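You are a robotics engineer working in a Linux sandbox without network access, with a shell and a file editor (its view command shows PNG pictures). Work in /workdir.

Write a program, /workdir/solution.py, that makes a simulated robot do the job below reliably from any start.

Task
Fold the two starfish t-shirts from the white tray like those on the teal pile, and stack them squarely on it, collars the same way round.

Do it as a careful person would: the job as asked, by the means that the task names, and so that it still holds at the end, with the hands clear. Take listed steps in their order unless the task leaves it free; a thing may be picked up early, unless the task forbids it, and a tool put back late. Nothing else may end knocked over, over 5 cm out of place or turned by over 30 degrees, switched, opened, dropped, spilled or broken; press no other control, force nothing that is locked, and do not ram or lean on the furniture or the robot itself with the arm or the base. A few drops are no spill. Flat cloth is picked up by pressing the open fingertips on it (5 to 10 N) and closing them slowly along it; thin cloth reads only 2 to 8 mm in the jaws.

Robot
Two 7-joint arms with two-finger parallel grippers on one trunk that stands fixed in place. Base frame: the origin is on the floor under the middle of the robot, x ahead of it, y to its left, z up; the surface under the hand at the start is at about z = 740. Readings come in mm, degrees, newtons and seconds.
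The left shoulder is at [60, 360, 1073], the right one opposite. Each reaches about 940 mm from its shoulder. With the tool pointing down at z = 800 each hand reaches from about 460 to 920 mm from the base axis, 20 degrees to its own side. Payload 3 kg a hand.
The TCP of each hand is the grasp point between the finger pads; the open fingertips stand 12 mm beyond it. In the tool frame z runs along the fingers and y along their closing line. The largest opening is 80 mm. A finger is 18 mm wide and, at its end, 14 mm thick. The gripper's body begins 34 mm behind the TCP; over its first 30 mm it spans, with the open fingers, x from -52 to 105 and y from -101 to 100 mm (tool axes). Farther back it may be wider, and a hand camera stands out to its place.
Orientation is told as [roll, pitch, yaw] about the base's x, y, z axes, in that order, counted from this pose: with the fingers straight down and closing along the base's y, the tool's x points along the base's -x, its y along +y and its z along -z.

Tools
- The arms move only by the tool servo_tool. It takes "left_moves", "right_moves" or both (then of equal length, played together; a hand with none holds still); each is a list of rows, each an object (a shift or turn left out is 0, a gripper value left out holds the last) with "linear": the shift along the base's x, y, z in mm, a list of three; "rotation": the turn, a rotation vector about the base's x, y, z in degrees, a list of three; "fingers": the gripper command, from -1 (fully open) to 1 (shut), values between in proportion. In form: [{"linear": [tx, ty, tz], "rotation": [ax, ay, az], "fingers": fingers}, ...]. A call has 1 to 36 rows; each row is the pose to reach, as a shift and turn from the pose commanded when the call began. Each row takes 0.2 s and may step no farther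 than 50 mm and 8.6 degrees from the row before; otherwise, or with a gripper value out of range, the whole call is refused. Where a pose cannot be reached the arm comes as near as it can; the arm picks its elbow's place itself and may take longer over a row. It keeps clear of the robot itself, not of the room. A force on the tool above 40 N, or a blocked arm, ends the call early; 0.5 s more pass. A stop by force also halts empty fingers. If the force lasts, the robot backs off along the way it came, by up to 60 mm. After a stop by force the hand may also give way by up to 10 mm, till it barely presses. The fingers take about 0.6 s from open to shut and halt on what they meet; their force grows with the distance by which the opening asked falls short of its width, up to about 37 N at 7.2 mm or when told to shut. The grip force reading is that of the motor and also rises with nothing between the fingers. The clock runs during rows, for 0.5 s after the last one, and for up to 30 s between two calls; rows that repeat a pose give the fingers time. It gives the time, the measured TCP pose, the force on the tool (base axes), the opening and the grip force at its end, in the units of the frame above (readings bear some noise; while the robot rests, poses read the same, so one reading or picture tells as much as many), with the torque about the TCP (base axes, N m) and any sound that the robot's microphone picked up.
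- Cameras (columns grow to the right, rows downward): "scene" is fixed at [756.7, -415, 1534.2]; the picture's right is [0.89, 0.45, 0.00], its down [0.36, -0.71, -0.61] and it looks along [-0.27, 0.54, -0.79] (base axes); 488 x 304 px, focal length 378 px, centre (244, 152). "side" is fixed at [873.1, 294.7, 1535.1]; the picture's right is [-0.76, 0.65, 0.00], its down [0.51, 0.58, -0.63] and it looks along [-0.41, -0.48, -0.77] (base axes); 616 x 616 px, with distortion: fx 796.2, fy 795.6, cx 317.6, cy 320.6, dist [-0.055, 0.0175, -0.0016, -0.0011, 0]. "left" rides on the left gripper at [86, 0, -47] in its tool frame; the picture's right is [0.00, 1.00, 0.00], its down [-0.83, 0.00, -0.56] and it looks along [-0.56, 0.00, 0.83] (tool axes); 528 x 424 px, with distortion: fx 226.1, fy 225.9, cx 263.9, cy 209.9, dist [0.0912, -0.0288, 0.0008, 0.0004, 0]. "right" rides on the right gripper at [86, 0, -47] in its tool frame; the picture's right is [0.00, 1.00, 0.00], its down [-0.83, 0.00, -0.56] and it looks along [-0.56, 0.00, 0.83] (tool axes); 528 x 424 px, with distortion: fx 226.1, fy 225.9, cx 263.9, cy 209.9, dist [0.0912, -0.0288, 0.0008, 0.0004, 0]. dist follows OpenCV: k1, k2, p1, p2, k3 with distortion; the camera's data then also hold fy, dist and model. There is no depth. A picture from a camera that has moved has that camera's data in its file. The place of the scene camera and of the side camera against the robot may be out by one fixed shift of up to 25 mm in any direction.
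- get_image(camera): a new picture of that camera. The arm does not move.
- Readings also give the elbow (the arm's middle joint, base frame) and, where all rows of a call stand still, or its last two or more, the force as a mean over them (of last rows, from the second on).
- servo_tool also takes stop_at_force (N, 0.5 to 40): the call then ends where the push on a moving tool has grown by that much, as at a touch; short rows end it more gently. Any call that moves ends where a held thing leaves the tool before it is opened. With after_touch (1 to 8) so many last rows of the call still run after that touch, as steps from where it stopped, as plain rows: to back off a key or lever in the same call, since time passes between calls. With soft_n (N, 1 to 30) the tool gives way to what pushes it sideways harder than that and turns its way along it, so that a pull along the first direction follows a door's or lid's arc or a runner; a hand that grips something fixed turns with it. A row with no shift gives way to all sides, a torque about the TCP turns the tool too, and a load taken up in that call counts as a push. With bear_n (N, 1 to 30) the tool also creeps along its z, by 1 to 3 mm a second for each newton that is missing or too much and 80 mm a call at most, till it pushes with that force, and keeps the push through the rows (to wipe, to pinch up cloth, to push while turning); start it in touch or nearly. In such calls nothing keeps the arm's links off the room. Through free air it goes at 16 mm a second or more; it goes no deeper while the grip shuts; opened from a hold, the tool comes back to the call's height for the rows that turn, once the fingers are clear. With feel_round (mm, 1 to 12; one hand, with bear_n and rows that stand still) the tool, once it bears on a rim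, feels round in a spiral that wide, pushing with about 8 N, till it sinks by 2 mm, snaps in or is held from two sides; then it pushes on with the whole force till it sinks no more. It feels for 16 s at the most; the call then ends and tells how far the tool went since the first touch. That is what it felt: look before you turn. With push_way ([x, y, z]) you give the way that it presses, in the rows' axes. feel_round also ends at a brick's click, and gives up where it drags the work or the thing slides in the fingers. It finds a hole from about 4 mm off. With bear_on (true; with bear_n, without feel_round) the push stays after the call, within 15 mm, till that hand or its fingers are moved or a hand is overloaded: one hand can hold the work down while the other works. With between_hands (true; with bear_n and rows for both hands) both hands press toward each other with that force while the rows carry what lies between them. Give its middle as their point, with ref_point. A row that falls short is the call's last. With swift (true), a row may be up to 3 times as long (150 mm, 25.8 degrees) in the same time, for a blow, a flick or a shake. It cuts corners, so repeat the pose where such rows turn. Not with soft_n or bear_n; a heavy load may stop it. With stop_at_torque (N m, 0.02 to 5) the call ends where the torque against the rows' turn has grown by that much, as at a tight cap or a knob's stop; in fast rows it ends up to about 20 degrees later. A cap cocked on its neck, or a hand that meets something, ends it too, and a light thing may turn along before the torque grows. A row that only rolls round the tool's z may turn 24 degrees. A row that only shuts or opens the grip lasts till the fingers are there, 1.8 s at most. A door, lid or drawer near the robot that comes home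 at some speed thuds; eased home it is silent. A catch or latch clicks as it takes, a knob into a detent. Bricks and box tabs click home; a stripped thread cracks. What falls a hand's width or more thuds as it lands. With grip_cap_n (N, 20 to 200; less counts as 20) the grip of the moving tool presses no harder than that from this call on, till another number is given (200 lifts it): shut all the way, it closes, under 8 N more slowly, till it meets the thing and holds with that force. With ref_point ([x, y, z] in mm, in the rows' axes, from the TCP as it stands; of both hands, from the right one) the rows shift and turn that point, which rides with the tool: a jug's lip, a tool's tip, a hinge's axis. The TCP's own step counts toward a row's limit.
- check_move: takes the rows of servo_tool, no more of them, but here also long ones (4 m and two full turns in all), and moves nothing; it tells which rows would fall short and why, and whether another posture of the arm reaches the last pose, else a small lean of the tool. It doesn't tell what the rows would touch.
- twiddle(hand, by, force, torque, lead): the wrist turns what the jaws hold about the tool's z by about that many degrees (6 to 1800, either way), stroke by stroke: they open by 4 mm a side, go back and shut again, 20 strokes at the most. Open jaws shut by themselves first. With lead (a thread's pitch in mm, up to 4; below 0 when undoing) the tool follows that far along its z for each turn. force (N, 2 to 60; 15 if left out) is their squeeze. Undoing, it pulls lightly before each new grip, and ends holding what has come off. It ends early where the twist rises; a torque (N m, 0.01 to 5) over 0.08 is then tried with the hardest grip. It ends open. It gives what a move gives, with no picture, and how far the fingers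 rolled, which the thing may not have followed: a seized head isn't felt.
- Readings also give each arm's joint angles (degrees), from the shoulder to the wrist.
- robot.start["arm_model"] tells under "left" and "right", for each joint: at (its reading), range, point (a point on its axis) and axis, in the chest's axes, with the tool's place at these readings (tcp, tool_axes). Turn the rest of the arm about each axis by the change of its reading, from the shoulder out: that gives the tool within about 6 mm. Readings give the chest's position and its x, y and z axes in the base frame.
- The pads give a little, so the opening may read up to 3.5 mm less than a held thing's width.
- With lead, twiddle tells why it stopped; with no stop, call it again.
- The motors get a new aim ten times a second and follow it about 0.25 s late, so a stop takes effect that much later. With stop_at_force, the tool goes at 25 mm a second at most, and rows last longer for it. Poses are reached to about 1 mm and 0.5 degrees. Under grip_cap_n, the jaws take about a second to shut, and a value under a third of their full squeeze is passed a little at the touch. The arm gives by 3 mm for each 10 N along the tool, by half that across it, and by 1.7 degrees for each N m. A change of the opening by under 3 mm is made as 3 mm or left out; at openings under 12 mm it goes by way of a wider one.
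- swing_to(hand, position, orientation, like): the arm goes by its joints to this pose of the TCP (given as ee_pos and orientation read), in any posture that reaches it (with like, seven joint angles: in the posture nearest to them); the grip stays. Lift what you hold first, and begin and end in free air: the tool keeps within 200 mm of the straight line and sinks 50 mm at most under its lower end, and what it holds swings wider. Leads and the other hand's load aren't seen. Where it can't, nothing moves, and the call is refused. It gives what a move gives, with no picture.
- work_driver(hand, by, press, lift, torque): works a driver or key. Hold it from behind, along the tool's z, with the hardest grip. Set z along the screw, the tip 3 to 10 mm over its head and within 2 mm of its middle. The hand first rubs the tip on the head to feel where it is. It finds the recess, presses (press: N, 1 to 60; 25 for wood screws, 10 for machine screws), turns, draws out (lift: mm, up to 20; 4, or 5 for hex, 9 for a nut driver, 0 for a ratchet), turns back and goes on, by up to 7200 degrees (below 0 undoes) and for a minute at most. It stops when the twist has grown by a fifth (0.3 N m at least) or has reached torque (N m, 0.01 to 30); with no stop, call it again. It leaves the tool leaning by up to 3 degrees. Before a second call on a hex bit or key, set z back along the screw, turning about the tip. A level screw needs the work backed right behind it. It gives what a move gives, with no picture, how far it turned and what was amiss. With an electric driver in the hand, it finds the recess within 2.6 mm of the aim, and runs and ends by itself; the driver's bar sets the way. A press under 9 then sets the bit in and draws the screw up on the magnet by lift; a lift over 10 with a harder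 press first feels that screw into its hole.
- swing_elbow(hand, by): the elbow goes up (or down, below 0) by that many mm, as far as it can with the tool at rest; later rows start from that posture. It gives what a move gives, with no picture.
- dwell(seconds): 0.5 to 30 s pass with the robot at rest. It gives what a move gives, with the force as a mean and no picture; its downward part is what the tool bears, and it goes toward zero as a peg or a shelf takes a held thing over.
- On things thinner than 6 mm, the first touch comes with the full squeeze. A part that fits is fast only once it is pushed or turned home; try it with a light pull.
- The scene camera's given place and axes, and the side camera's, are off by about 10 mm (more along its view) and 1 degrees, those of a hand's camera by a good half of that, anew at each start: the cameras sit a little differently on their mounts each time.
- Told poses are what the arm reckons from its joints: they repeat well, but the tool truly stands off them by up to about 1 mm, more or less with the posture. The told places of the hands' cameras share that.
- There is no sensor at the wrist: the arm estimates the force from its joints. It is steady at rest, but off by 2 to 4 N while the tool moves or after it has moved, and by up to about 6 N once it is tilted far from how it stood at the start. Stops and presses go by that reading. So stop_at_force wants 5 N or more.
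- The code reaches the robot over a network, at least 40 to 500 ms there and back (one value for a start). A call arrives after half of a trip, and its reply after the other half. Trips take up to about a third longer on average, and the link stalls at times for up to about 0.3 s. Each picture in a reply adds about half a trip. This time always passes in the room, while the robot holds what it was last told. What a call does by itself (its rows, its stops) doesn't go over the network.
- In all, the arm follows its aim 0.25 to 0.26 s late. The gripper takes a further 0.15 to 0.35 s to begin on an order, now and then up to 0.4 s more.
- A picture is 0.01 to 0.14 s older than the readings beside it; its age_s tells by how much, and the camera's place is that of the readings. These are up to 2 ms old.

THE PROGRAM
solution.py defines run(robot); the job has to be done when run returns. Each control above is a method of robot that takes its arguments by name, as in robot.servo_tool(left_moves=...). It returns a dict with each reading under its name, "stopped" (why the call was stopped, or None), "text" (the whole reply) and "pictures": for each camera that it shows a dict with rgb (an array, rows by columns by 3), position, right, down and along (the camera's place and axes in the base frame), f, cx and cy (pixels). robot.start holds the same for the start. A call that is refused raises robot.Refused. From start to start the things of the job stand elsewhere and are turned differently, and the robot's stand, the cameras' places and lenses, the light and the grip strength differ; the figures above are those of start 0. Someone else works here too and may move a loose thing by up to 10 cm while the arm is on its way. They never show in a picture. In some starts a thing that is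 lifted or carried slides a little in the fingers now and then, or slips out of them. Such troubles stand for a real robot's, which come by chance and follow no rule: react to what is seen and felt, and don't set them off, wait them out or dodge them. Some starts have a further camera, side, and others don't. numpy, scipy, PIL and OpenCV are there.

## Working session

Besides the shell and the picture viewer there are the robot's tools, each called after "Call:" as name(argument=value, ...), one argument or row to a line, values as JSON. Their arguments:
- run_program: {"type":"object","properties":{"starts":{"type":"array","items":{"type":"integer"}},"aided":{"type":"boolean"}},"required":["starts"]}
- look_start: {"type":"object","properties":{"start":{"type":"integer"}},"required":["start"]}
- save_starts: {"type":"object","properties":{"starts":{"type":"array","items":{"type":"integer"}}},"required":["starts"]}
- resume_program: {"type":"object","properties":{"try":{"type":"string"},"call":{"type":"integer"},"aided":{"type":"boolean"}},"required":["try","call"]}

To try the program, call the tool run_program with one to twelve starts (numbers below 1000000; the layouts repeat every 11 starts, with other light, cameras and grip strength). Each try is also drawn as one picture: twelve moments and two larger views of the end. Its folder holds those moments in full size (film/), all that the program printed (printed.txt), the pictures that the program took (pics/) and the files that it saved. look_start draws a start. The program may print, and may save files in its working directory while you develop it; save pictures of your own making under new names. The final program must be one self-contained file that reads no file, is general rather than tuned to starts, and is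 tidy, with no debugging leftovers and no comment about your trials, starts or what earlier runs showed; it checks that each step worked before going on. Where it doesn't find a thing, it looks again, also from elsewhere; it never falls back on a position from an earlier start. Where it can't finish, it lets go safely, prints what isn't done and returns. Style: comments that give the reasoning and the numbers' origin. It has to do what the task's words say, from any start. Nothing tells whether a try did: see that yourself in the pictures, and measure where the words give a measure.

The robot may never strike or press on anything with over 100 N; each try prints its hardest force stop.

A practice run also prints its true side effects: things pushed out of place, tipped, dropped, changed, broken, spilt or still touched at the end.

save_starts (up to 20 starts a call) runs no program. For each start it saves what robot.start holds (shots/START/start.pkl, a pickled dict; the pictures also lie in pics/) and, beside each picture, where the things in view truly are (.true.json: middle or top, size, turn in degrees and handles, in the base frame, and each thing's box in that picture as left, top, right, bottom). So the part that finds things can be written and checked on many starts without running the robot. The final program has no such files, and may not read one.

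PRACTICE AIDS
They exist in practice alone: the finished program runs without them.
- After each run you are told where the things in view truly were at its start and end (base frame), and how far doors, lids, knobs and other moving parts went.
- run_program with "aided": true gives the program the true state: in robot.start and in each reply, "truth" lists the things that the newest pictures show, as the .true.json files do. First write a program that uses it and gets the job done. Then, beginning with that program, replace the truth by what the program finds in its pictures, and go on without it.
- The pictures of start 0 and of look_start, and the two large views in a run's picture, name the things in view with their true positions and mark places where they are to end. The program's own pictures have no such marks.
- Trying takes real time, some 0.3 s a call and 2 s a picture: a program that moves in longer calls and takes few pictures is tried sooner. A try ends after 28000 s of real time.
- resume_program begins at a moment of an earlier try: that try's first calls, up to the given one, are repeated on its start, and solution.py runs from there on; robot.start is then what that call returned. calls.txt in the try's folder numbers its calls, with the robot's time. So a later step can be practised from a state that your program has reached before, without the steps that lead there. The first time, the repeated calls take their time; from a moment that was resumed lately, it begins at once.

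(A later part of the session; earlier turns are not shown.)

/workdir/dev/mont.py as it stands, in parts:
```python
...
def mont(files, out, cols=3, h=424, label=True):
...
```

```bash
cd /workdir; for f in dev/exp4.py dev/exp5.py dev/exp6.py dev/exp7.py dev/exp8.py dev/vis.py dev/mont.py; do echo "#### $f"; cat $f; done
```

```text
#### dev/exp4.py
def pinch(A, goals, gap=30, rise=8, hover=830, n=4):
    A.play([{h: dict(p=at(g[0], hover), R=g[1], gap=gap) for h, g in goals.items()},
            {h: dict(p=at(g[0], TABLE+TIP+rise)) for h, g in goals.items()}], tag='down')
    A.play([{'n': n, **{h: {} for h in goals}}, {h: dict(gap=0) for h in goals}], bear_n=7, tag='close')

def look(A, c, h=480):
    A.play([{'left': dict(p=[420, 130, 950], yaw=-45, gap=30), 'right': dict(**look_pose('right', c, h), gap=80)}], tag='look', turn=8.5, step=49)
    return A.pic('right')

def arc(A, goals, ends, z_end, height=0.75, n=8):
    legs = []
    for k in range(1, n+1):
        a = np.pi*k/n; leg = {}
        for h, (p, R) in goals.items():
            r = np.linalg.norm(ends[h] - p)/2; t = (1 - np.cos(a))/2
            q = at(p + t*(ends[h] - p), 756 + t*(z_end - 756) + height*r*np.sin(a))
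            leg[h] = dict(p=q, R=lean(h, q, R, 708))
        legs.append(leg)
    A.play(legs, tag='arc', step=49)

def let_go(A, hands, gap=30, up=80):
    A.play([{h: dict(gap=gap) for h in hands}, {h: dict(p=A.p[h]+[0, 0, up]) for h in hands}], tag='let go')
Y = lambda a: rot_of([0, 0, a])
def run(robot):
    A = Arms(robot); edge = 50; th = 0.; c = np.array([495., -190.]); u = way(th); v = way(th+90)
    L, Rr = np.array([688., -115.]), np.array([612., -355.]); a = heading(L - Rr) - 90
    A.play([{'right': dict(p=at(Rr, 900), yaw=a+90, gap=30), 'left': dict(p=at(L+[0, 40], 900), yaw=a-90)}], tag='pre')
    pinch(A, {'left': (L, Y(a-90)), 'right': (Rr, Y(a+90))})
    half = np.linalg.norm(L - Rr)/2
    def both(s, z, w=None, t=th, cc=c):
        uu, vv = way(t), way(t+90); w = half if w is None else w
        return {'left': dict(p=at(cc + s*uu + w*vv, z), yaw=t-90), 'right': dict(p=at(cc + s*uu - w*vv, z), yaw=t+90)}
    s0, s1 = -215, 160
    A.play([both(100, 900, t=-12, cc=c-[0, 30]), both(-30, 1080), both(s0, 1125)], tag='up')
    A.play([both(s0, 1125, half+30)], step=3, stop_at_force=5, tag='stretch')
    half = np.linalg.norm(A.p['left'] - A.p['right'])/2 - 3
    A.pic('side')
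    k = s1 - s0
    A.play([both(s0 + .08*k, 1050), both(s0 + .46*k, 885), both(s0 + .84*k, 790), both(s1, 765)], tag='lay')
    let_go(A, HANDS)
    P = cloth_points(look(A, c), True, edge, c)
    pose, q = fit_flat(P); print('fit', pose, q)
    th = wrap(pose[2]); u = way(th); v = way(th+90); F = lambda x, y: frame_pts(pose, [x, y]); W = 85
    for s in (1, -1):
        S, T = (P - pose[:2]) @ u + 180, s*((P - pose[:2]) @ v)
        hem = S[np.abs(T - 125) < 8].min(); xh = T[np.abs(S - hem - 18) < 5].max() - 13
        m = S > 215; k = np.argmax(np.where(m, T + 0.3*S, -1e9)); tip = np.array([T[k], S[k]])
        near = np.hypot(T - tip[0], S - tip[1]) < 45; g = tip + 20*unit(np.array([T[near].mean(), S[near].mean()]) - tip)
        print('hem', hem, xh, 'sleeve', tip, g)
        goals = {'left': (F(xh*s, hem + 16), tipped(Y(th), u, 8)), 'right': (F(g[0]*s, g[1]), tipped(Y(th + 180), -u, 8))}
        ends = {'left': F((2*W - xh + 3)*s, hem + 16), 'right': F((2*W - g[0] + 5)*s, g[1])}
        A.play([{'right': dict(p=[660, -250, 980], yaw=85, gap=30)}, {'right': dict(p=at(goals['right'][0], 850), R=goals['right'][1]), 'left': dict(p=at(goals['left'][0], 850), R=goals['left'][1])}], tag='pre')
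        pinch(A, goals)
        arc(A, goals, ends, 766)
        let_go(A, HANDS)
        A.play([{'left': dict(p=[380, 50, 900], yaw=-30), 'right': dict(p=[620, -280, 1000], yaw=80)}], tag='off')
        P = cloth_points(look(A, c), True, edge, c)
    S, T = (P - pose[:2]) @ u + 180, (P - pose[:2]) @ v
    m = np.abs(S - S.min() - 25) < 8; lo, hi = T[m].min(), T[m].max(); top = S.max()
    print('strip', np.percentile(T, [0, 1, 99, 100]), lo, hi, S.min(), top)
    goals, ends = {}, {}
    for h, x, s in (('left', hi - 18, 1), ('right', lo + 18, -1)):
        hem = S[np.abs(T - x) < 6].min()
        goals[h] = (F(x, hem + 14), lean(h, at(F(x, hem + 14), 756), tipped(Y(th - 90*s), -s*v, 8))); ends[h] = F(x, top - 28)
    A.play([{h: dict(p=at(goals[h][0] + s*25*v + 25*u, 850), R=goals[h][1], gap=34) for h, s in (('left', 1), ('right', -1))}], tag='pre')
    pinch(A, goals, gap=34, rise=12, n=6)
    A.pic('side')
    arc(A, goals, ends, 778, n=12, height=0.6)
    A.pic('side')
    let_go(A, HANDS)
    A.play([{'left': dict(p=[560, 20, 900], yaw=-70)}], tag='off')
    P = cloth_points(look(A, F(0, 270), 400), True, edge, c, 752)
    S, T = (P - pose[:2]) @ u + 180, (P - pose[:2]) @ v
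    mid = (np.percentile(T, 1) + np.percentile(T, 99))/2; m = np.abs(T - mid) < 20
    fold, top = S[m].min(), S.max(); print('packet', np.percentile(T, [0, 1, 99, 100]), fold, top)
    yaw = th + 90; g = F(mid, fold + 16)
    pinch(A, {'right': (g, Y(yaw))}, gap=50, rise=18, hover=850, n=9)
    A.pic('right')
    A.play([{'right': dict(p=at(g + 20*u, 830))}, {'right': dict(p=at(g + 90*u, 930))}, {'right': dict(p=at(g + 150*u, 1010))}], tag='lift')
    A.pic('side'); A.pic('right')
    pc, ph = np.array([457., -842.]), -4.; d = way(ph); R0 = rot_of([0, 0, ph - 90])
    A.play([{'right': dict(p=[540, -550, 1010], yaw=(yaw + ph - 90)/2)}, {'right': dict(p=at(pc + 110*d, 1000), R=R0)}], tag='carry')
    A.pic('right')
    A.play([{'right': dict(p=at(pc + 95*d, 965), R=R0)}, {'right': dict(p=at(pc + 20*d, 915), R=tipped(R0, d, 12))},
            {'right': dict(p=at(pc - 45*d, 850), R=tipped(R0, d, 25))}, {'right': dict(p=at(pc - 80*d, 806), R=tipped(R0, d, 35))}], tag='place', step=30)
    A.pic('right')
    A.play([{'right': dict(gap=45)}, {'right': dict(p=A.p['right'] + at(-50*d, 60))}], tag='let go')
    A.play([{'right': dict(**look_pose('right', pc, 330), gap=80)}], tag='look')
    A.pic('right')
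    A.play([{'right': look_pose('right', pc + [-60, 220], 150, -75, 0)}], tag='look')
    A.pic('right')
#### dev/exp5.py
def run(robot):
    A = Arms(robot); edge = 50; th = -3.; u = way(th); v = way(th+90)
    G = {'left': np.array([333., -128.]), 'right': np.array([329., -254.])}
    for tl in (10, 13, 16, 19, 22):
        goals = {h: (G[h], lean(h, at(G[h], 756), tipped(Y(th - 90*s), -s*v, tl))) for h, s in (('left', 1), ('right', -1))}
        pre = {h: (at(goals[h][0] + s*25*v + 25*u, 850), goals[h][1]) for h, s in (('left', 1), ('right', -1))}
        if check(A, [pre, {h: (at(G[h], 830), goals[h][1]) for h in HANDS}, {h: (at(G[h], 756), goals[h][1]) for h in HANDS}]): break
    print('tilt', tl)
    ends = {h: G[h] + 338*u for h in HANDS}
    A.play([{h: dict(p=pre[h][0], R=pre[h][1], gap=34) for h in HANDS}], tag='pre')
    pinch(A, goals, gap=34, rise=12, n=5)
    A.pic('side'); A.pic('left')
    arc(A, goals, ends, 778, n=12, height=0.6)
    A.pic('side')
    let_go(A, HANDS)
    A.play([{'left': dict(p=[560, 20, 900], yaw=-70)}], tag='off')
    look(A, [600, -200], 350)
    A.play([{'right': look_pose('right', [520, -380], 130, -110, -10)}], tag='look')
    A.pic('right')
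#### dev/exp6.py
GAP, INSIDE, TILT = 46, 36, 12
def run(robot):
    A = Arms(robot); edge = 50; th = -3.; u = way(th); v = way(th+90); c = np.array([600., -200.])
    P = cloth_points(robot.start['pictures']['right'], True, edge, c, 752)
    S, T = (P - c) @ u, (P - c) @ v
    mid = (np.percentile(T, 1) + np.percentile(T, 99))/2; m = np.abs(T - mid) < 20
    fold, top = S[m].min(), S.max(); print('packet', np.percentile(T, [0, 1, 99, 100]), fold, top)
    yaw = th + 90; R = tipped(Y(yaw), u, TILT)
    g = c + mid*v + (fold + INSIDE - GAP/2 - 12*np.sin(np.radians(TILT)))*u
    A.play([{'left': dict(p=[600, 100, 900], R=rot_of([0, -20, 70]), gap=80), 'right': dict(p=at(g, 850), R=R, gap=GAP)}], tag='pre')
    pinch(A, {'right': (g, R)}, gap=GAP, rise=16, hover=850, n=7)
    A.pic('right'); A.pic('side')
    A.play([{'right': dict(p=at(g + 20*u, 830))}, {'right': dict(p=at(g + 80*u, 930), R=Y(yaw))}, {'right': dict(p=at(g + 130*u, 1010))}], tag='lift')
    A.pic('side'); A.pic('right'); A.pic('left')
    pc, ph = np.array([457., -842.]), -4.; d = way(ph); R0 = rot_of([0, 0, ph - 90])
    A.play([{'right': dict(p=[540, -550, 1020], yaw=(yaw + ph - 90)/2)}, {'right': dict(p=at(pc + 100*d, 1010), R=R0)}], tag='carry')
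    A.pic('right')
    A.play([{'right': dict(p=at(pc + 95*d, 965), R=R0)}, {'right': dict(p=at(pc + 20*d, 915), R=tipped(R0, d, 12))},
            {'right': dict(p=at(pc - 45*d, 850), R=tipped(R0, d, 25))}, {'right': dict(p=at(pc - 80*d, 806), R=tipped(R0, d, 35))}], tag='place', step=30)
    A.pic('right')
    A.play([{'right': dict(gap=45)}, {'right': dict(p=A.p['right'] + at(-50*d, 60))}], tag='let go')
    A.play([{'right': dict(**look_pose('right', pc, 330), gap=80)}], tag='look')
    A.pic('right')
    A.play([{'right': look_pose('right', pc + [-60, 220], 150, -75, 0)}], tag='look')
    A.pic('right')
#### dev/exp7.py
GAP, INSIDE, TILT = 56, 48, 8
def run(robot):
    A = Arms(robot); edge = 50; th = -3.; u = way(th); v = way(th+90); c = np.array([600., -200.])
    P = cloth_points(robot.start['pictures']['right'], True, edge, c, 748)
    S, T = (P - c) @ u, (P - c) @ v
    mid = (np.percentile(T, 1) + np.percentile(T, 99))/2; m = np.abs(T - mid) < 12
    top = np.percentile(S[m], 99.5); print('packet', top)
    yaw = th + 90; R = tipped(Y(yaw), -u, TILT)
    g = c + mid*v + (top - INSIDE + GAP/2 + 12*np.sin(np.radians(TILT)))*u
    A.play([{'left': dict(p=[560, 120, 900], R=rot_of([0, -30, 80]) if 0 else rot_of([0, -25, 75]), gap=80), 'right': dict(p=at(g, 850), R=R, gap=GAP)}], tag='pre')
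    pinch(A, {'right': (g, R)}, gap=GAP, rise=14, hover=850, n=7)
    A.pic('right')
    A.play([{'right': dict(p=at(g - 20*u, 830))}, {'right': dict(p=at(g - 80*u, 930), R=Y(yaw))}, {'right': dict(p=at(g - 140*u, 1010))}], tag='lift')
    A.pic('side'); A.pic('right')
    pc, ph = np.array([457., -842.]), -4.; d = way(ph); R0 = rot_of([0, 0, ph - 90])
    A.play([{'right': dict(p=[480, -550, 1020], yaw=(yaw + ph - 90)/2)}, {'right': dict(p=at(pc - 95*d, 1010), R=R0)}], tag='carry')
    A.pic('right')
    A.play([{'right': dict(p=at(pc - 88*d, 965), R=R0)}, {'right': dict(p=at(pc - 20*d, 915), R=tipped(R0, -d, 12))},
            {'right': dict(p=at(pc + 45*d, 850), R=tipped(R0, -d, 25))}, {'right': dict(p=at(pc + 80*d, 803), R=tipped(R0, -d, 35))}], tag='place', step=30)
    A.pic('right')
    A.play([{'right': dict(gap=45)}, {'right': dict(p=A.p['right'] + at(50*d, 60))}], tag='let go')
    A.play([{'right': dict(**look_pose('right', pc, 330), gap=80)}], tag='look')
    A.pic('right')
    A.play([{'right': look_pose('right', pc + [0, 200], 130, -90, -5)}], tag='look')
    A.pic('right')
#### dev/exp8.py
GAP, INSIDE, TILT = 46, 36, 12
def run(robot):
    A = Arms(robot); edge = 50; th = -3.; u = way(th); v = way(th+90); c = np.array([600., -200.])
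    P = cloth_points(robot.start['pictures']['right'], True, edge, c, 752)
    S, T = (P - c) @ u, (P - c) @ v
    mid = (np.percentile(T, 1) + np.percentile(T, 99))/2; m = np.abs(T - mid) < 20
    fold, top = S[m].min(), S.max()
    yaw = th + 90; R = tipped(Y(yaw), u, TILT)
    g = c + mid*v + (fold + INSIDE - GAP/2 - 12*np.sin(np.radians(TILT)))*u
    A.play([{'right': dict(p=at(g, 850), R=R, gap=GAP)}], tag='pre')
    pinch(A, {'right': (g, R)}, gap=GAP, rise=16, hover=850, n=7)
    pc, ph = np.array([457., -842.]), -4.; d = way(ph); y1 = ph + 90
    e = g + 150*u; f = pc + 100*d
    glide(A, 'right', [(0, A.p['right'], yaw, TILT), (.4, at(g + 15*u, 810), yaw, 20), (.8, at(g + 70*u, 895), yaw, 20), (1.2, at(g + 130*u, 950), yaw, 15),
        (1.6, at(e + .07*(f-e), 985), yaw, 15), (2.0, at(e + .3*(f-e), 995), yaw, 15), (2.6, at(e + .75*(f-e), 995), y1, 15), (3.0, at(e + .95*(f-e), 992), y1, 15), (3.4, at(f, 975), y1, 15),
        (3.8, at(pc + 60*d, 935), y1, 20), (4.4, at(pc - 20*d, 870), y1, 30), (5.0, at(pc - 72*d, 820), y1, 38), (5.4, at(pc - 84*d, 806), y1, 40)])
    A.pic('right')
    A.play([{'right': dict(gap=45)}, {'right': dict(p=A.p['right'] + at(-50*d, 60))}], tag='let go')
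    A.play([{'right': dict(**look_pose('right', pc, 330), gap=80)}], tag='look')
    A.pic('right')
    A.play([{'right': look_pose('right', pc + [0, 230], 140, -90, -15)}], tag='look')
    A.pic('right')
#### dev/vis.py
import json, cv2, numpy as np
def load(png):
    d=json.load(open(png[:-4]+'.json'))
    d={k:(np.array(v,float) if isinstance(v,list) else v) for k,v in d.items()}
    d['rgb']=cv2.imread(png)[:,:,::-1].copy()
    return d
def project(pic, P):
    Q=np.asarray(P,float)-pic['position']
    x,y,z=Q@pic['right'],Q@pic['down'],Q@pic['along']
    zz=np.maximum(z,1e-3); x=x/zz; y=y/zz
    k1,k2,p1,p2,k3=pic.get('dist',np.zeros(5))
    r2=np.minimum(x*x+y*y,2.6); g=1+k1*r2+k2*r2*r2+k3*r2**3
    xd=x*g+2*p1*x*y+p2*(r2+2*x*x); yd=y*g+p1*(r2+2*y*y)+2*p2*x*y
    u=pic['f']*xd+pic['cx']; v=pic.get('fy',pic['f'])*yd+pic['cy']
    u=np.where(z>1,u,-1e4)
    return np.stack([u,v],-1)
def ortho(pic,z=740,x0=150,x1=1050,y0=-1250,y1=500,res=2.0):
    xs=np.arange(x0,x1,res); ys=np.arange(y0,y1,res)
    X,Y=np.meshgrid(xs,ys,indexing='ij')
    uv=project(pic,np.stack([X,Y,np.full_like(X,z)],-1)).astype(np.float32)
    return cv2.remap(pic['rgb'],uv[...,0],uv[...,1],cv2.INTER_CUBIC)
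def grid(im,x0,y0,res,step=100):
    im=im.copy()
    for x in range(int(np.ceil(x0/step))*step,int(x0+im.shape[0]*res),step):
        r=int((x-x0)/res); im[r,::4]=(255,255,0); cv2.putText(im,str(x),(0,r),0,0.35,(255,255,0),1)
    for y in range(int(np.ceil(y0/step))*step,int(y0+im.shape[1]*res),step):
        c=int((y-y0)/res); im[::4,c]=(255,255,0); cv2.putText(im,str(y),(c,10),0,0.35,(255,255,0),1)
    return im
#### dev/mont.py
import sys, glob, cv2, numpy as np, os
def mont(files, out, cols=3, h=424, label=True):
    ims=[]
    for f in files:
        im=cv2.imread(f)
        im=cv2.resize(im,(int(round(im.shape[1]*h/im.shape[0])),h),interpolation=cv2.INTER_AREA if im.shape[0]>h else cv2.INTER_CUBIC)
        if label: cv2.putText(im,os.path.basename(f)[:-4],(3,14),0,0.5,(0,255,255),1)
        ims.append(im)
    rows=[np.hstack(ims[i:i+cols]) for i in range(0,len(ims),cols)]
    W=max(r.shape[1] for r in rows)
    cv2.imwrite(out,np.vstack([np.pad(r,((0,0),(0,W-r.shape[1]),(0,0))) for r in rows]))
if __name__=='__main__':
    cols=int(sys.argv[1]); h=int(sys.argv[2]); files=[]
    for a in sys.argv[3:]:
        files+= [f for f in sorted(glob.glob(a+'/pics/*.png')) if '/000_' not in f] if os.path.isdir(a) else [a]
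    mont(files,'/workdir/tmp/a.png',cols,h)
```

View /workdir/start0/pics/000_scene.png

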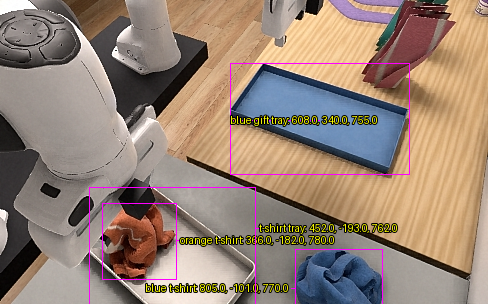

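```bash
cd /workdir; python3 dev/mont.py 3 424 runs/010_start5/pics/*right.png runs/011_start5/pics/*right.png; ls runs/010_start5/pics runs/011_start5/pics runs/013_start5/pics runs/013_start5; cat shots/5/pics/000_scene.true.json | head -c 3000
```

```text
runs/010_start5/pics:
109_right.json
109_right.png
117_side.json
117_side.png
118_left.json
118_left.png
120_side.json
120_side.png
125_right.json
125_right.png
127_right.json
127_right.png

runs/011_start5/pics:
126_right.json
126_right.png
131_right.json
131_right.png
132_side.json
132_side.png
134_side.json
134_side.png
135_right.json
135_right.png
136_left.json
136_left.png
139_right.json
139_right.png
141_right.json
141_right.png
144_right.json
144_right.png
146_right.json
146_right.png

runs/013_start5:
calls.txt
film
film.png
pics
printed.txt
solution.py

runs/013_start5/pics:
127_right.json
127_right.png
133_right.json
133_right.png
136_right.json
136_right.png
138_right.json
138_right.png
{"time_s": 0.0, "things": [{"name": "orange t-shirt", "centre": [391.0, -185.0, 780.0], "corners": [[294.0, -135.0, 762.0], [335.0, -256.0, 754.0], [475.0, -235.0, 748.0], [445.0, -107.0, 759.0]], "top_z": 861.0, "own_corners": [[460.0, -137.0, 751.0], [380.0, -153.0, 746.0], [299.0, -148.0, 746.0], [449.0, -246.0, 751.0]], "lies_open": 0.19, "neck": [329.0, -248.0, 755.0], "box": [118, 216, 237, 304]}, {"name": "blue t-shirt", "centre": [780.0, -72.0, 770.0], "corners": [[700.0, -89.0, 772.0], [804.0, -162.0, 745.0], [870.0, -23.0, 744.0], [718.0, -10.0, 748.0]], "top_z": 840.0, "own_corners": [[827.0, -49.0, 742.0], [815.0, -109.0, 741.0], [794.0, -151.0, 741.0], [749.0, -42.0, 741.0]], "lies_open": 0.2, "neck": [794.0, -129.0, 768.0], "box": [304, 154, 383, 221]}, {"name": "blue gift tray", "centre": [608.0, 340.0, 755.0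], "size": [220.0, 440.0, 30.0], "yaw": -90.0, "tilt": 0, "foot_top_z": [740.0, 770.0], "box": [130, 80, 302, 150]}, {"name": "t-shirt tray", "centre": [469.0, -148.0, 762.0], "size": [190.0, 360.0, 45.0], "yaw": -69.0, "tilt": 0, "foot_top_z": [740.0, 785.0], "box": [102, 175, 319, 304]}]}
```

View /workdir/tmp/a.png

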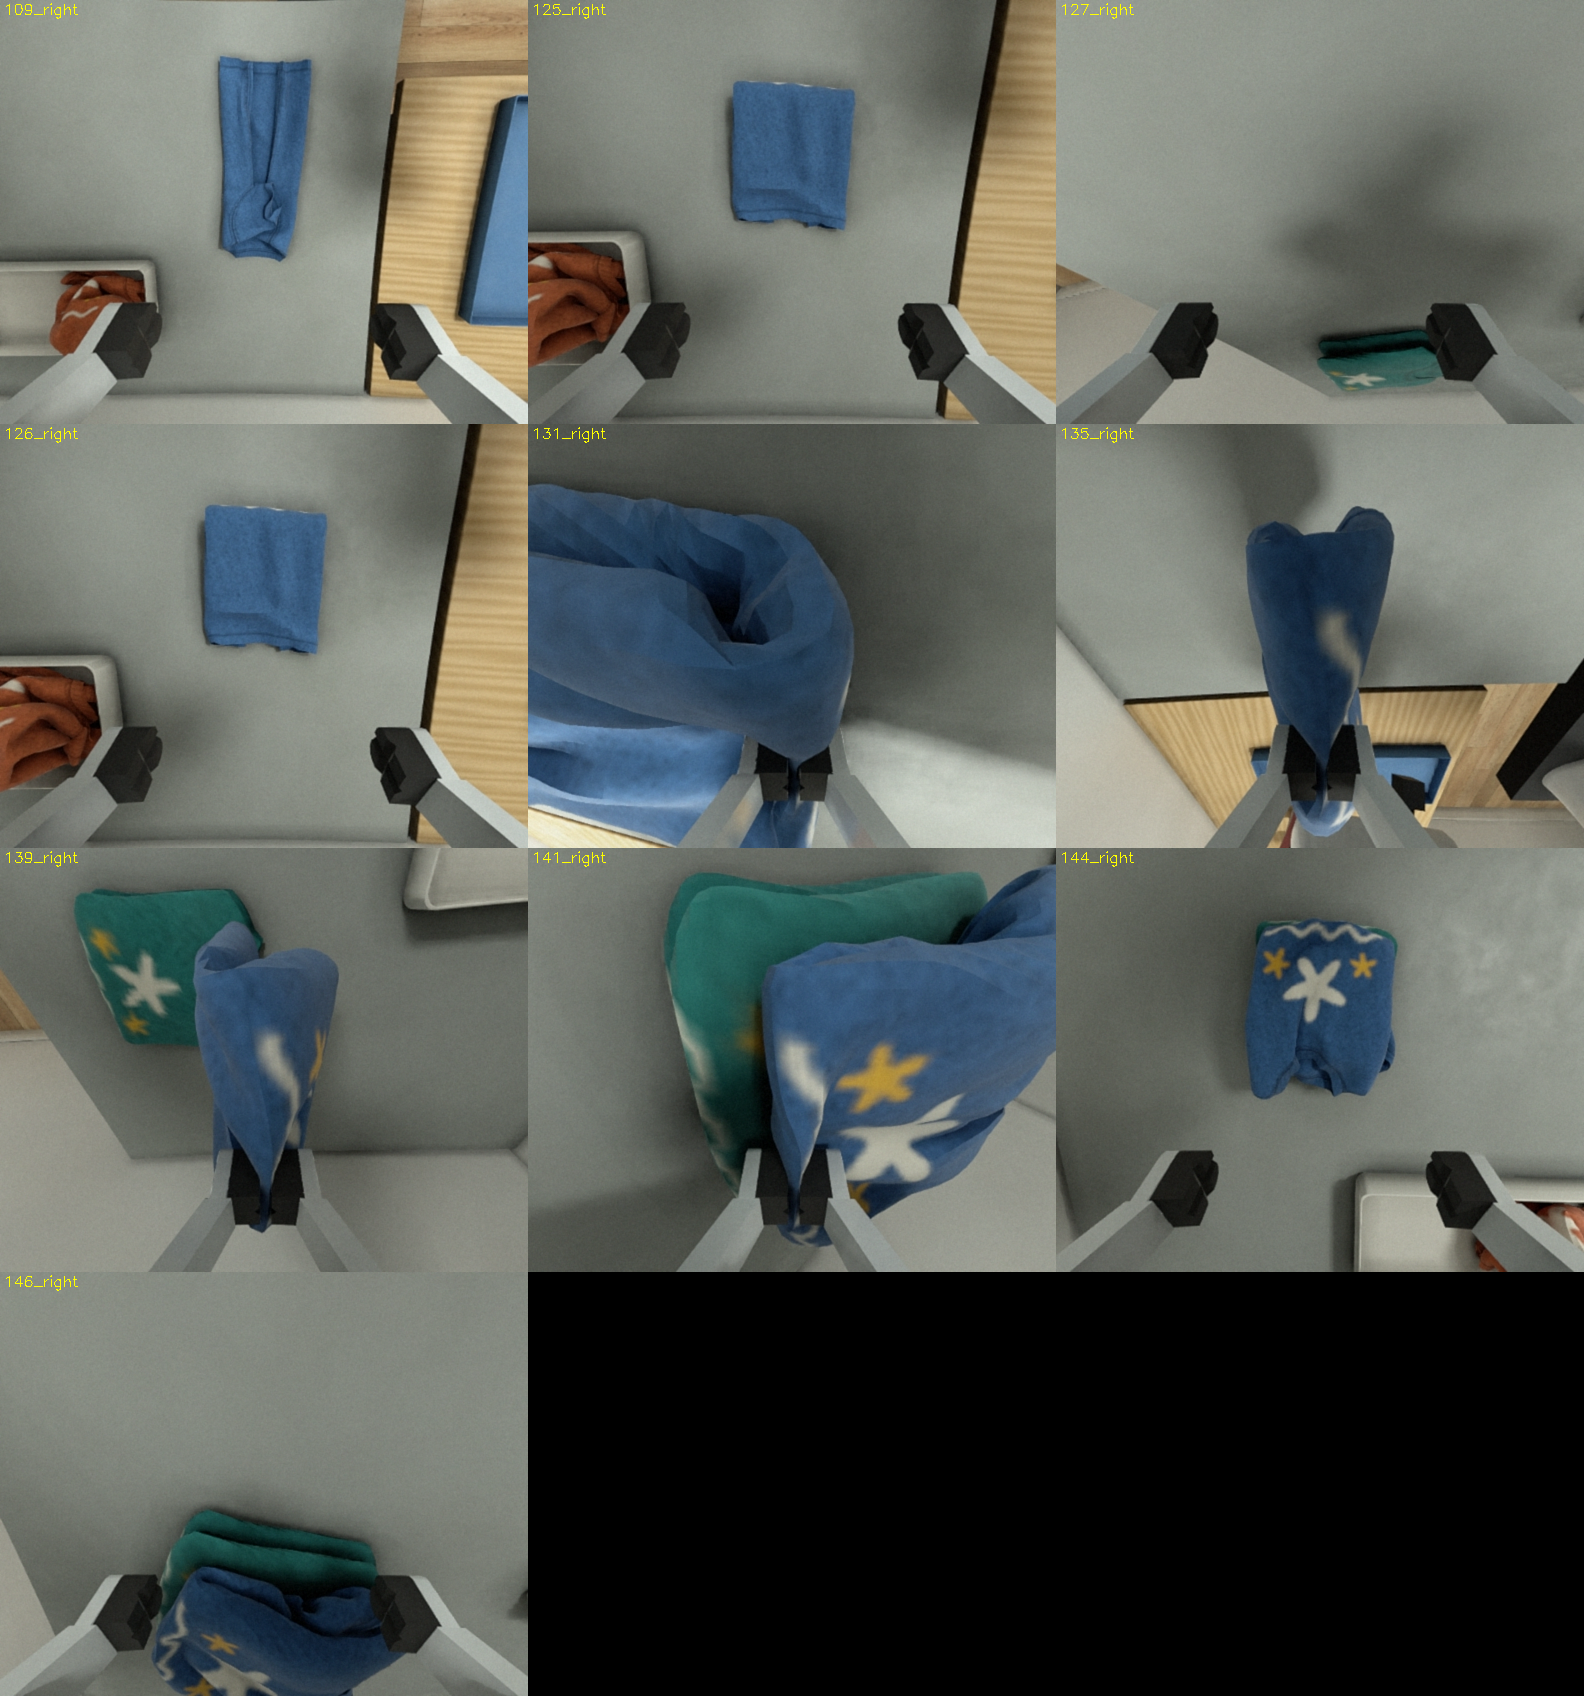

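```bash
cd /workdir; for d in runs/006_*; do echo $d $(ls $d/pics/*.png | xargs -n1 basename | tr '\n' ' '); done; python3 - <<'E'
import glob,sys
sys.path.insert(0,'dev')
from mont import mont
fs=[]
for d in sorted(glob.glob('runs/006_*')):
    f=[x for x in sorted(glob.glob(d+'/pics/*.png')) if '/000_' not in x and 'side' not in x]
    print(d,[x.split('/')[-1] for x in f])
    fs+=[f[i] if i<len(f) else f[-1] for i in (2,4,7,9)]
mont(fs,'tmp/a.png',4,320)
E
```

```text
runs/006_start0 000_left.png 000_right.png 000_scene.png 000_side.png 009_right.png 011_left.png 014_left.png 022_right.png 024_right.png 031_side.png 032_left.png 035_side.png 036_left.png 041_right.png 051_side.png 052_left.png 057_right.png
runs/006_start1 000_left.png 000_right.png 000_scene.png 000_side.png 009_right.png 011_left.png 014_left.png 022_right.png 024_right.png 031_side.png 032_left.png 035_side.png 036_left.png 041_right.png 050_side.png 051_left.png 056_right.png
runs/006_start2 000_left.png 000_right.png 000_scene.png 000_side.png 009_right.png 012_left.png 015_left.png 023_right.png 025_right.png 032_side.png 033_left.png 036_side.png 037_left.png 042_right.png 051_side.png 052_left.png 057_right.png
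runs/006_start4 000_left.png 000_right.png 000_scene.png 000_side.png 009_right.png 012_left.png 014_left.png 022_right.png 025_right.png 031_side.png 032_left.png 035_side.png 036_left.png 042_right.png 051_side.png 052_left.png 057_right.png
runs/006_start5 000_left.png 000_right.png 000_scene.png 000_side.png 009_right.png 011_left.png 014_left.png 022_right.png 024_right.png 031_side.png 032_left.png 035_side.png 036_left.png 042_right.png 051_side.png 052_left.png 058_right.png
runs/006_start9 000_left.png 000_right.png 000_scene.png 000_side.png 011_right.png 013_left.png 016_left.png 025_right.png 027_right.png 034_side.png 035_left.png 038_side.png 039_left.png 045_right.png 054_side.png 055_left.png 060_right.png
runs/006_start0 ['009_right.png', '011_left.png', '014_left.png', '022_right.png', '024_right.png', '032_left.png', '036_left.png', '041_right.png', '052_left.png', '057_right.png']
runs/006_start1 ['009_right.png', '011_left.png', '014_left.png', '022_right.png', '024_right.png', '032_left.png', '036_left.png', '041_right.png', '051_left.png', '056_right.png']
runs/006_start2 ['009_right.png', '012_left.png', '015_left.png', '023_right.png', '025_right.png', '033_left.png', '037_left.png', '042_right.png', '052_left.png', '057_right.png']
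runs/006_start4 ['009_right.png', '012_left.png', '014_left.png', '022_right.png', '025_right.png', '032_left.png', '036_left.png', '042_right.png', '052_left.png', '057_right.png']
runs/006_start5 ['009_right.png', '011_left.png', '014_left.png', '022_right.png', '024_right.png', '032_left.png', '036_left.png', '042_right.png', '052_left.png', '058_right.png']
runs/006_start9 ['011_right.png', '013_left.png', '016_left.png', '025_right.png', '027_right.png', '035_left.png', '039_left.png', '045_right.png', '055_left.png', '060_right.png']
```

View /workdir/tmp/a.png

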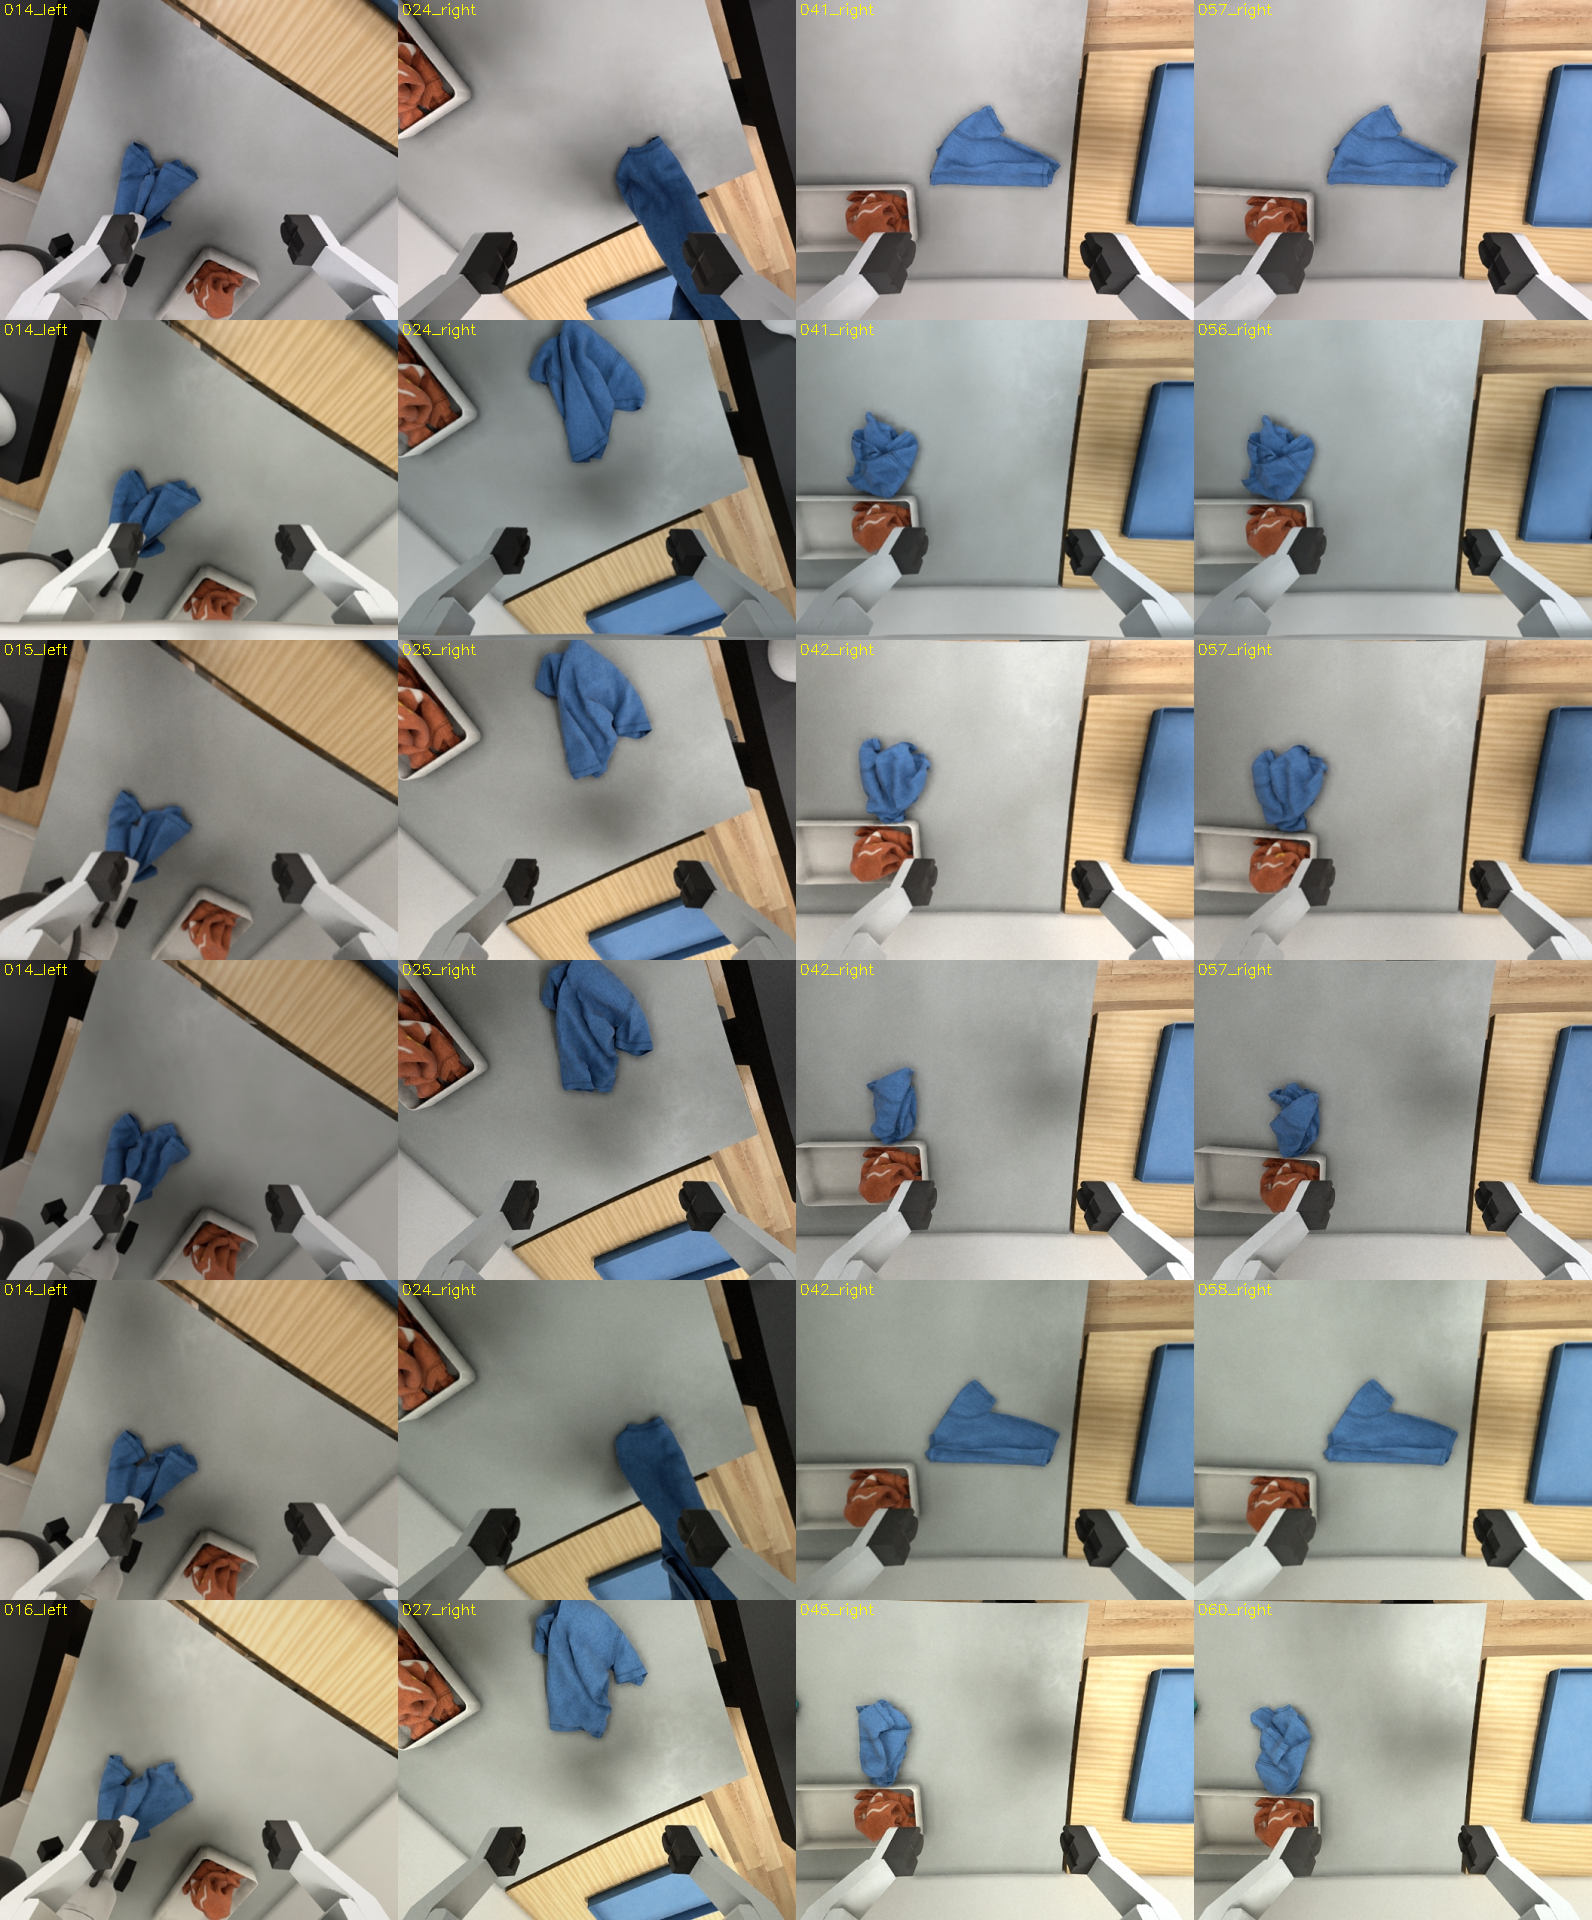

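```bash
cd /workdir; python3 dev/mont.py 3 520 runs/011_start5/pics/136_left.png runs/011_start5/pics/134_side.png runs/011_start5/pics/132_side.png runs/013_start5/pics/133_right.png runs/013_start5/pics/136_right.png runs/013_start5/pics/138_right.png; grep -v 'T orange' runs/011_start5/printed.txt | cut -c1-220 | tail -32; cat runs/009_start5/calls.txt | tail -32 | cut -c1-150
```

```text
packet [-89.46646321 -86.20108151  78.40440359  82.49866786] -99.6536096504856 97.24615566331019
pre        n=15 t=239.5 dt=4.7 real=8 | l [599.7, 100.2, 900.3] err=0 F=[-1.8, -0.9, 0.2] gap=80.0 | r [510.5, -198.8, 849.2] err=1 F=[-1.3, 3.0, -1.4] gap=45.8 
down       n=3 t=240.8 dt=1.3 real=7 | r [510.1, -198.5, 768.9] err=1 F=[-1.5, 2.3, 0.4] gap=45.8 
close      n=8 t=244.3 dt=3.5 real=59 | r [513.2, -199.6, 758.0] err=11 F=[-4.6, 2.7, 4.8] gap=3.8 
   T blue t-shirt [585.0, -204.0, 752.0] [[682.0, -243.0, 745.0], [687.0, -177.0, 747.0], [592.0, -242.0, 754.0], [600.0, -177.0, 758.0]] [683.0, -206.0, 742.0] 0.24 780.0
   T blue t-shirt [585.0, -204.0, 752.0] [[682.0, -243.0, 745.0], [687.0, -177.0, 747.0], [592.0, -242.0, 754.0], [600.0, -177.0, 758.0]] [683.0, -206.0, 742.0] 0.24 780.0
lift       n=8 t=247.2 dt=2.9 real=37 | r [640.7, -206.0, 1007.9] err=2 F=[-1.6, 1.6, -0.6] gap=3.8 
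   T blue t-shirt [643.0, -205.0, 919.0] [[649.0, -247.0, 815.0], [666.0, -171.0, 824.0], [628.0, -244.0, 897.0], [662.0, -176.0, 903.0]] [640.0, -197.0, 815.0] 0.1 1014.0
   T blue t-shirt [645.0, -204.0, 919.0] [[661.0, -243.0, 814.0], [671.0, -172.0, 824.0], [629.0, -243.0, 896.0], [664.0, -176.0, 903.0]] [643.0, -195.0, 815.0] 0.1 1014.0
   T blue t-shirt [643.0, -204.0, 919.0] [[653.0, -246.0, 814.0], [665.0, -172.0, 824.0], [627.0, -243.0, 896.0], [662.0, -176.0, 902.0]] [642.0, -197.0, 815.0] 0.1 1014.0
carry      n=24 t=253.8 dt=6.6 real=50 | r [557.2, -848.1, 1009.7] err=1 F=[-0.1, 2.9, -1.9] gap=3.8 
   T blue t-shirt [557.0, -847.0, 909.0] [[529.0, -783.0, 809.0], [523.0, -899.0, 808.0], [582.0, -808.0, 872.0], [537.0, -879.0, 874.0]] [557.0, -856.0, 816.0] 0.12 1015.0
   T t-shirt tray [800.0, -609.0, 762.0] -180.0
place      n=12 t=257.2 dt=3.4 real=49 | r [376.4, -837.3, 806.4] err=1 F=[-1.9, 2.8, 1.8] gap=3.8 
   T blue t-shirt [459.0, -843.0, 803.0] [[525.0, -774.0, 782.0], [510.0, -907.0, 788.0], [506.0, -797.0, 817.0], [484.0, -882.0, 802.0]] [543.0, -868.0, 784.0] 0.23 832.0
let go     n=3 t=259.4 dt=2.2 real=18 | r [326.9, -832.8, 865.8] err=1 F=[-2.0, 2.3, 0.0] gap=44.8 
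look       n=14 t=263.0 dt=3.6 real=5 | r [518.2, -842.6, 994.7] err=1 F=[-1.0, 0.5, 0.2] gap=79.7 
   T blue t-shirt [462.0, -843.0, 802.0] [[525.0, -775.0, 782.0], [509.0, -911.0, 789.0], [511.0, -797.0, 810.0], [487.0, -882.0, 800.0]] [546.0, -870.0, 784.0] 0.24 829.0
   T t-shirt tray [800.0, -609.0, 762.0] -180.0
look       n=10 t=266.0 dt=3.0 real=4 | r [419.3, -705.2, 842.4] err=1 F=[-1.5, 0.0, 1.5] gap=79.7 
   T blue t-shirt [462.0, -843.0, 802.0] [[525.0, -775.0, 782.0], [509.0, -911.0, 789.0], [511.0, -797.0, 810.0], [487.0, -882.0, 800.0]] [546.0, -870.0, 784.0] 0.24 829.0
   T t-shirt tray [800.0, -609.0, 762.0] -180.0
74 195.4 s servo_tool
75 201.9 s servo_tool
76 205.0 s servo_tool
77 207.7 s servo_tool
78 211.1 s servo_tool
79 213.9 s servo_tool
80 214.1 s get_image
81 218.1 s servo_tool
82 220.3 s servo_tool
83 223.2 s servo_tool
84 223.4 s get_image
85 226.8 s servo_tool
86 227.0 s get_image
87 229.0 s servo_tool
88 230.8 s servo_tool
89 233.7 s servo_tool
90 233.9 s get_image
91 237.6 s servo_tool
92 241.5 s servo_tool
93 241.7 s get_image
94 244.2 s servo_tool
95 244.4 s get_image
96 244.7 s get_image
97 250.4 s servo_tool
98 250.7 s get_image
99 254.0 s servo_tool
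100 254.2 s get_image
101 256.2 s servo_tool
102 260.6 s servo_tool
103 260.8 s get_image
104 264.4 s servo_tool
105 264.6 s get_image
```

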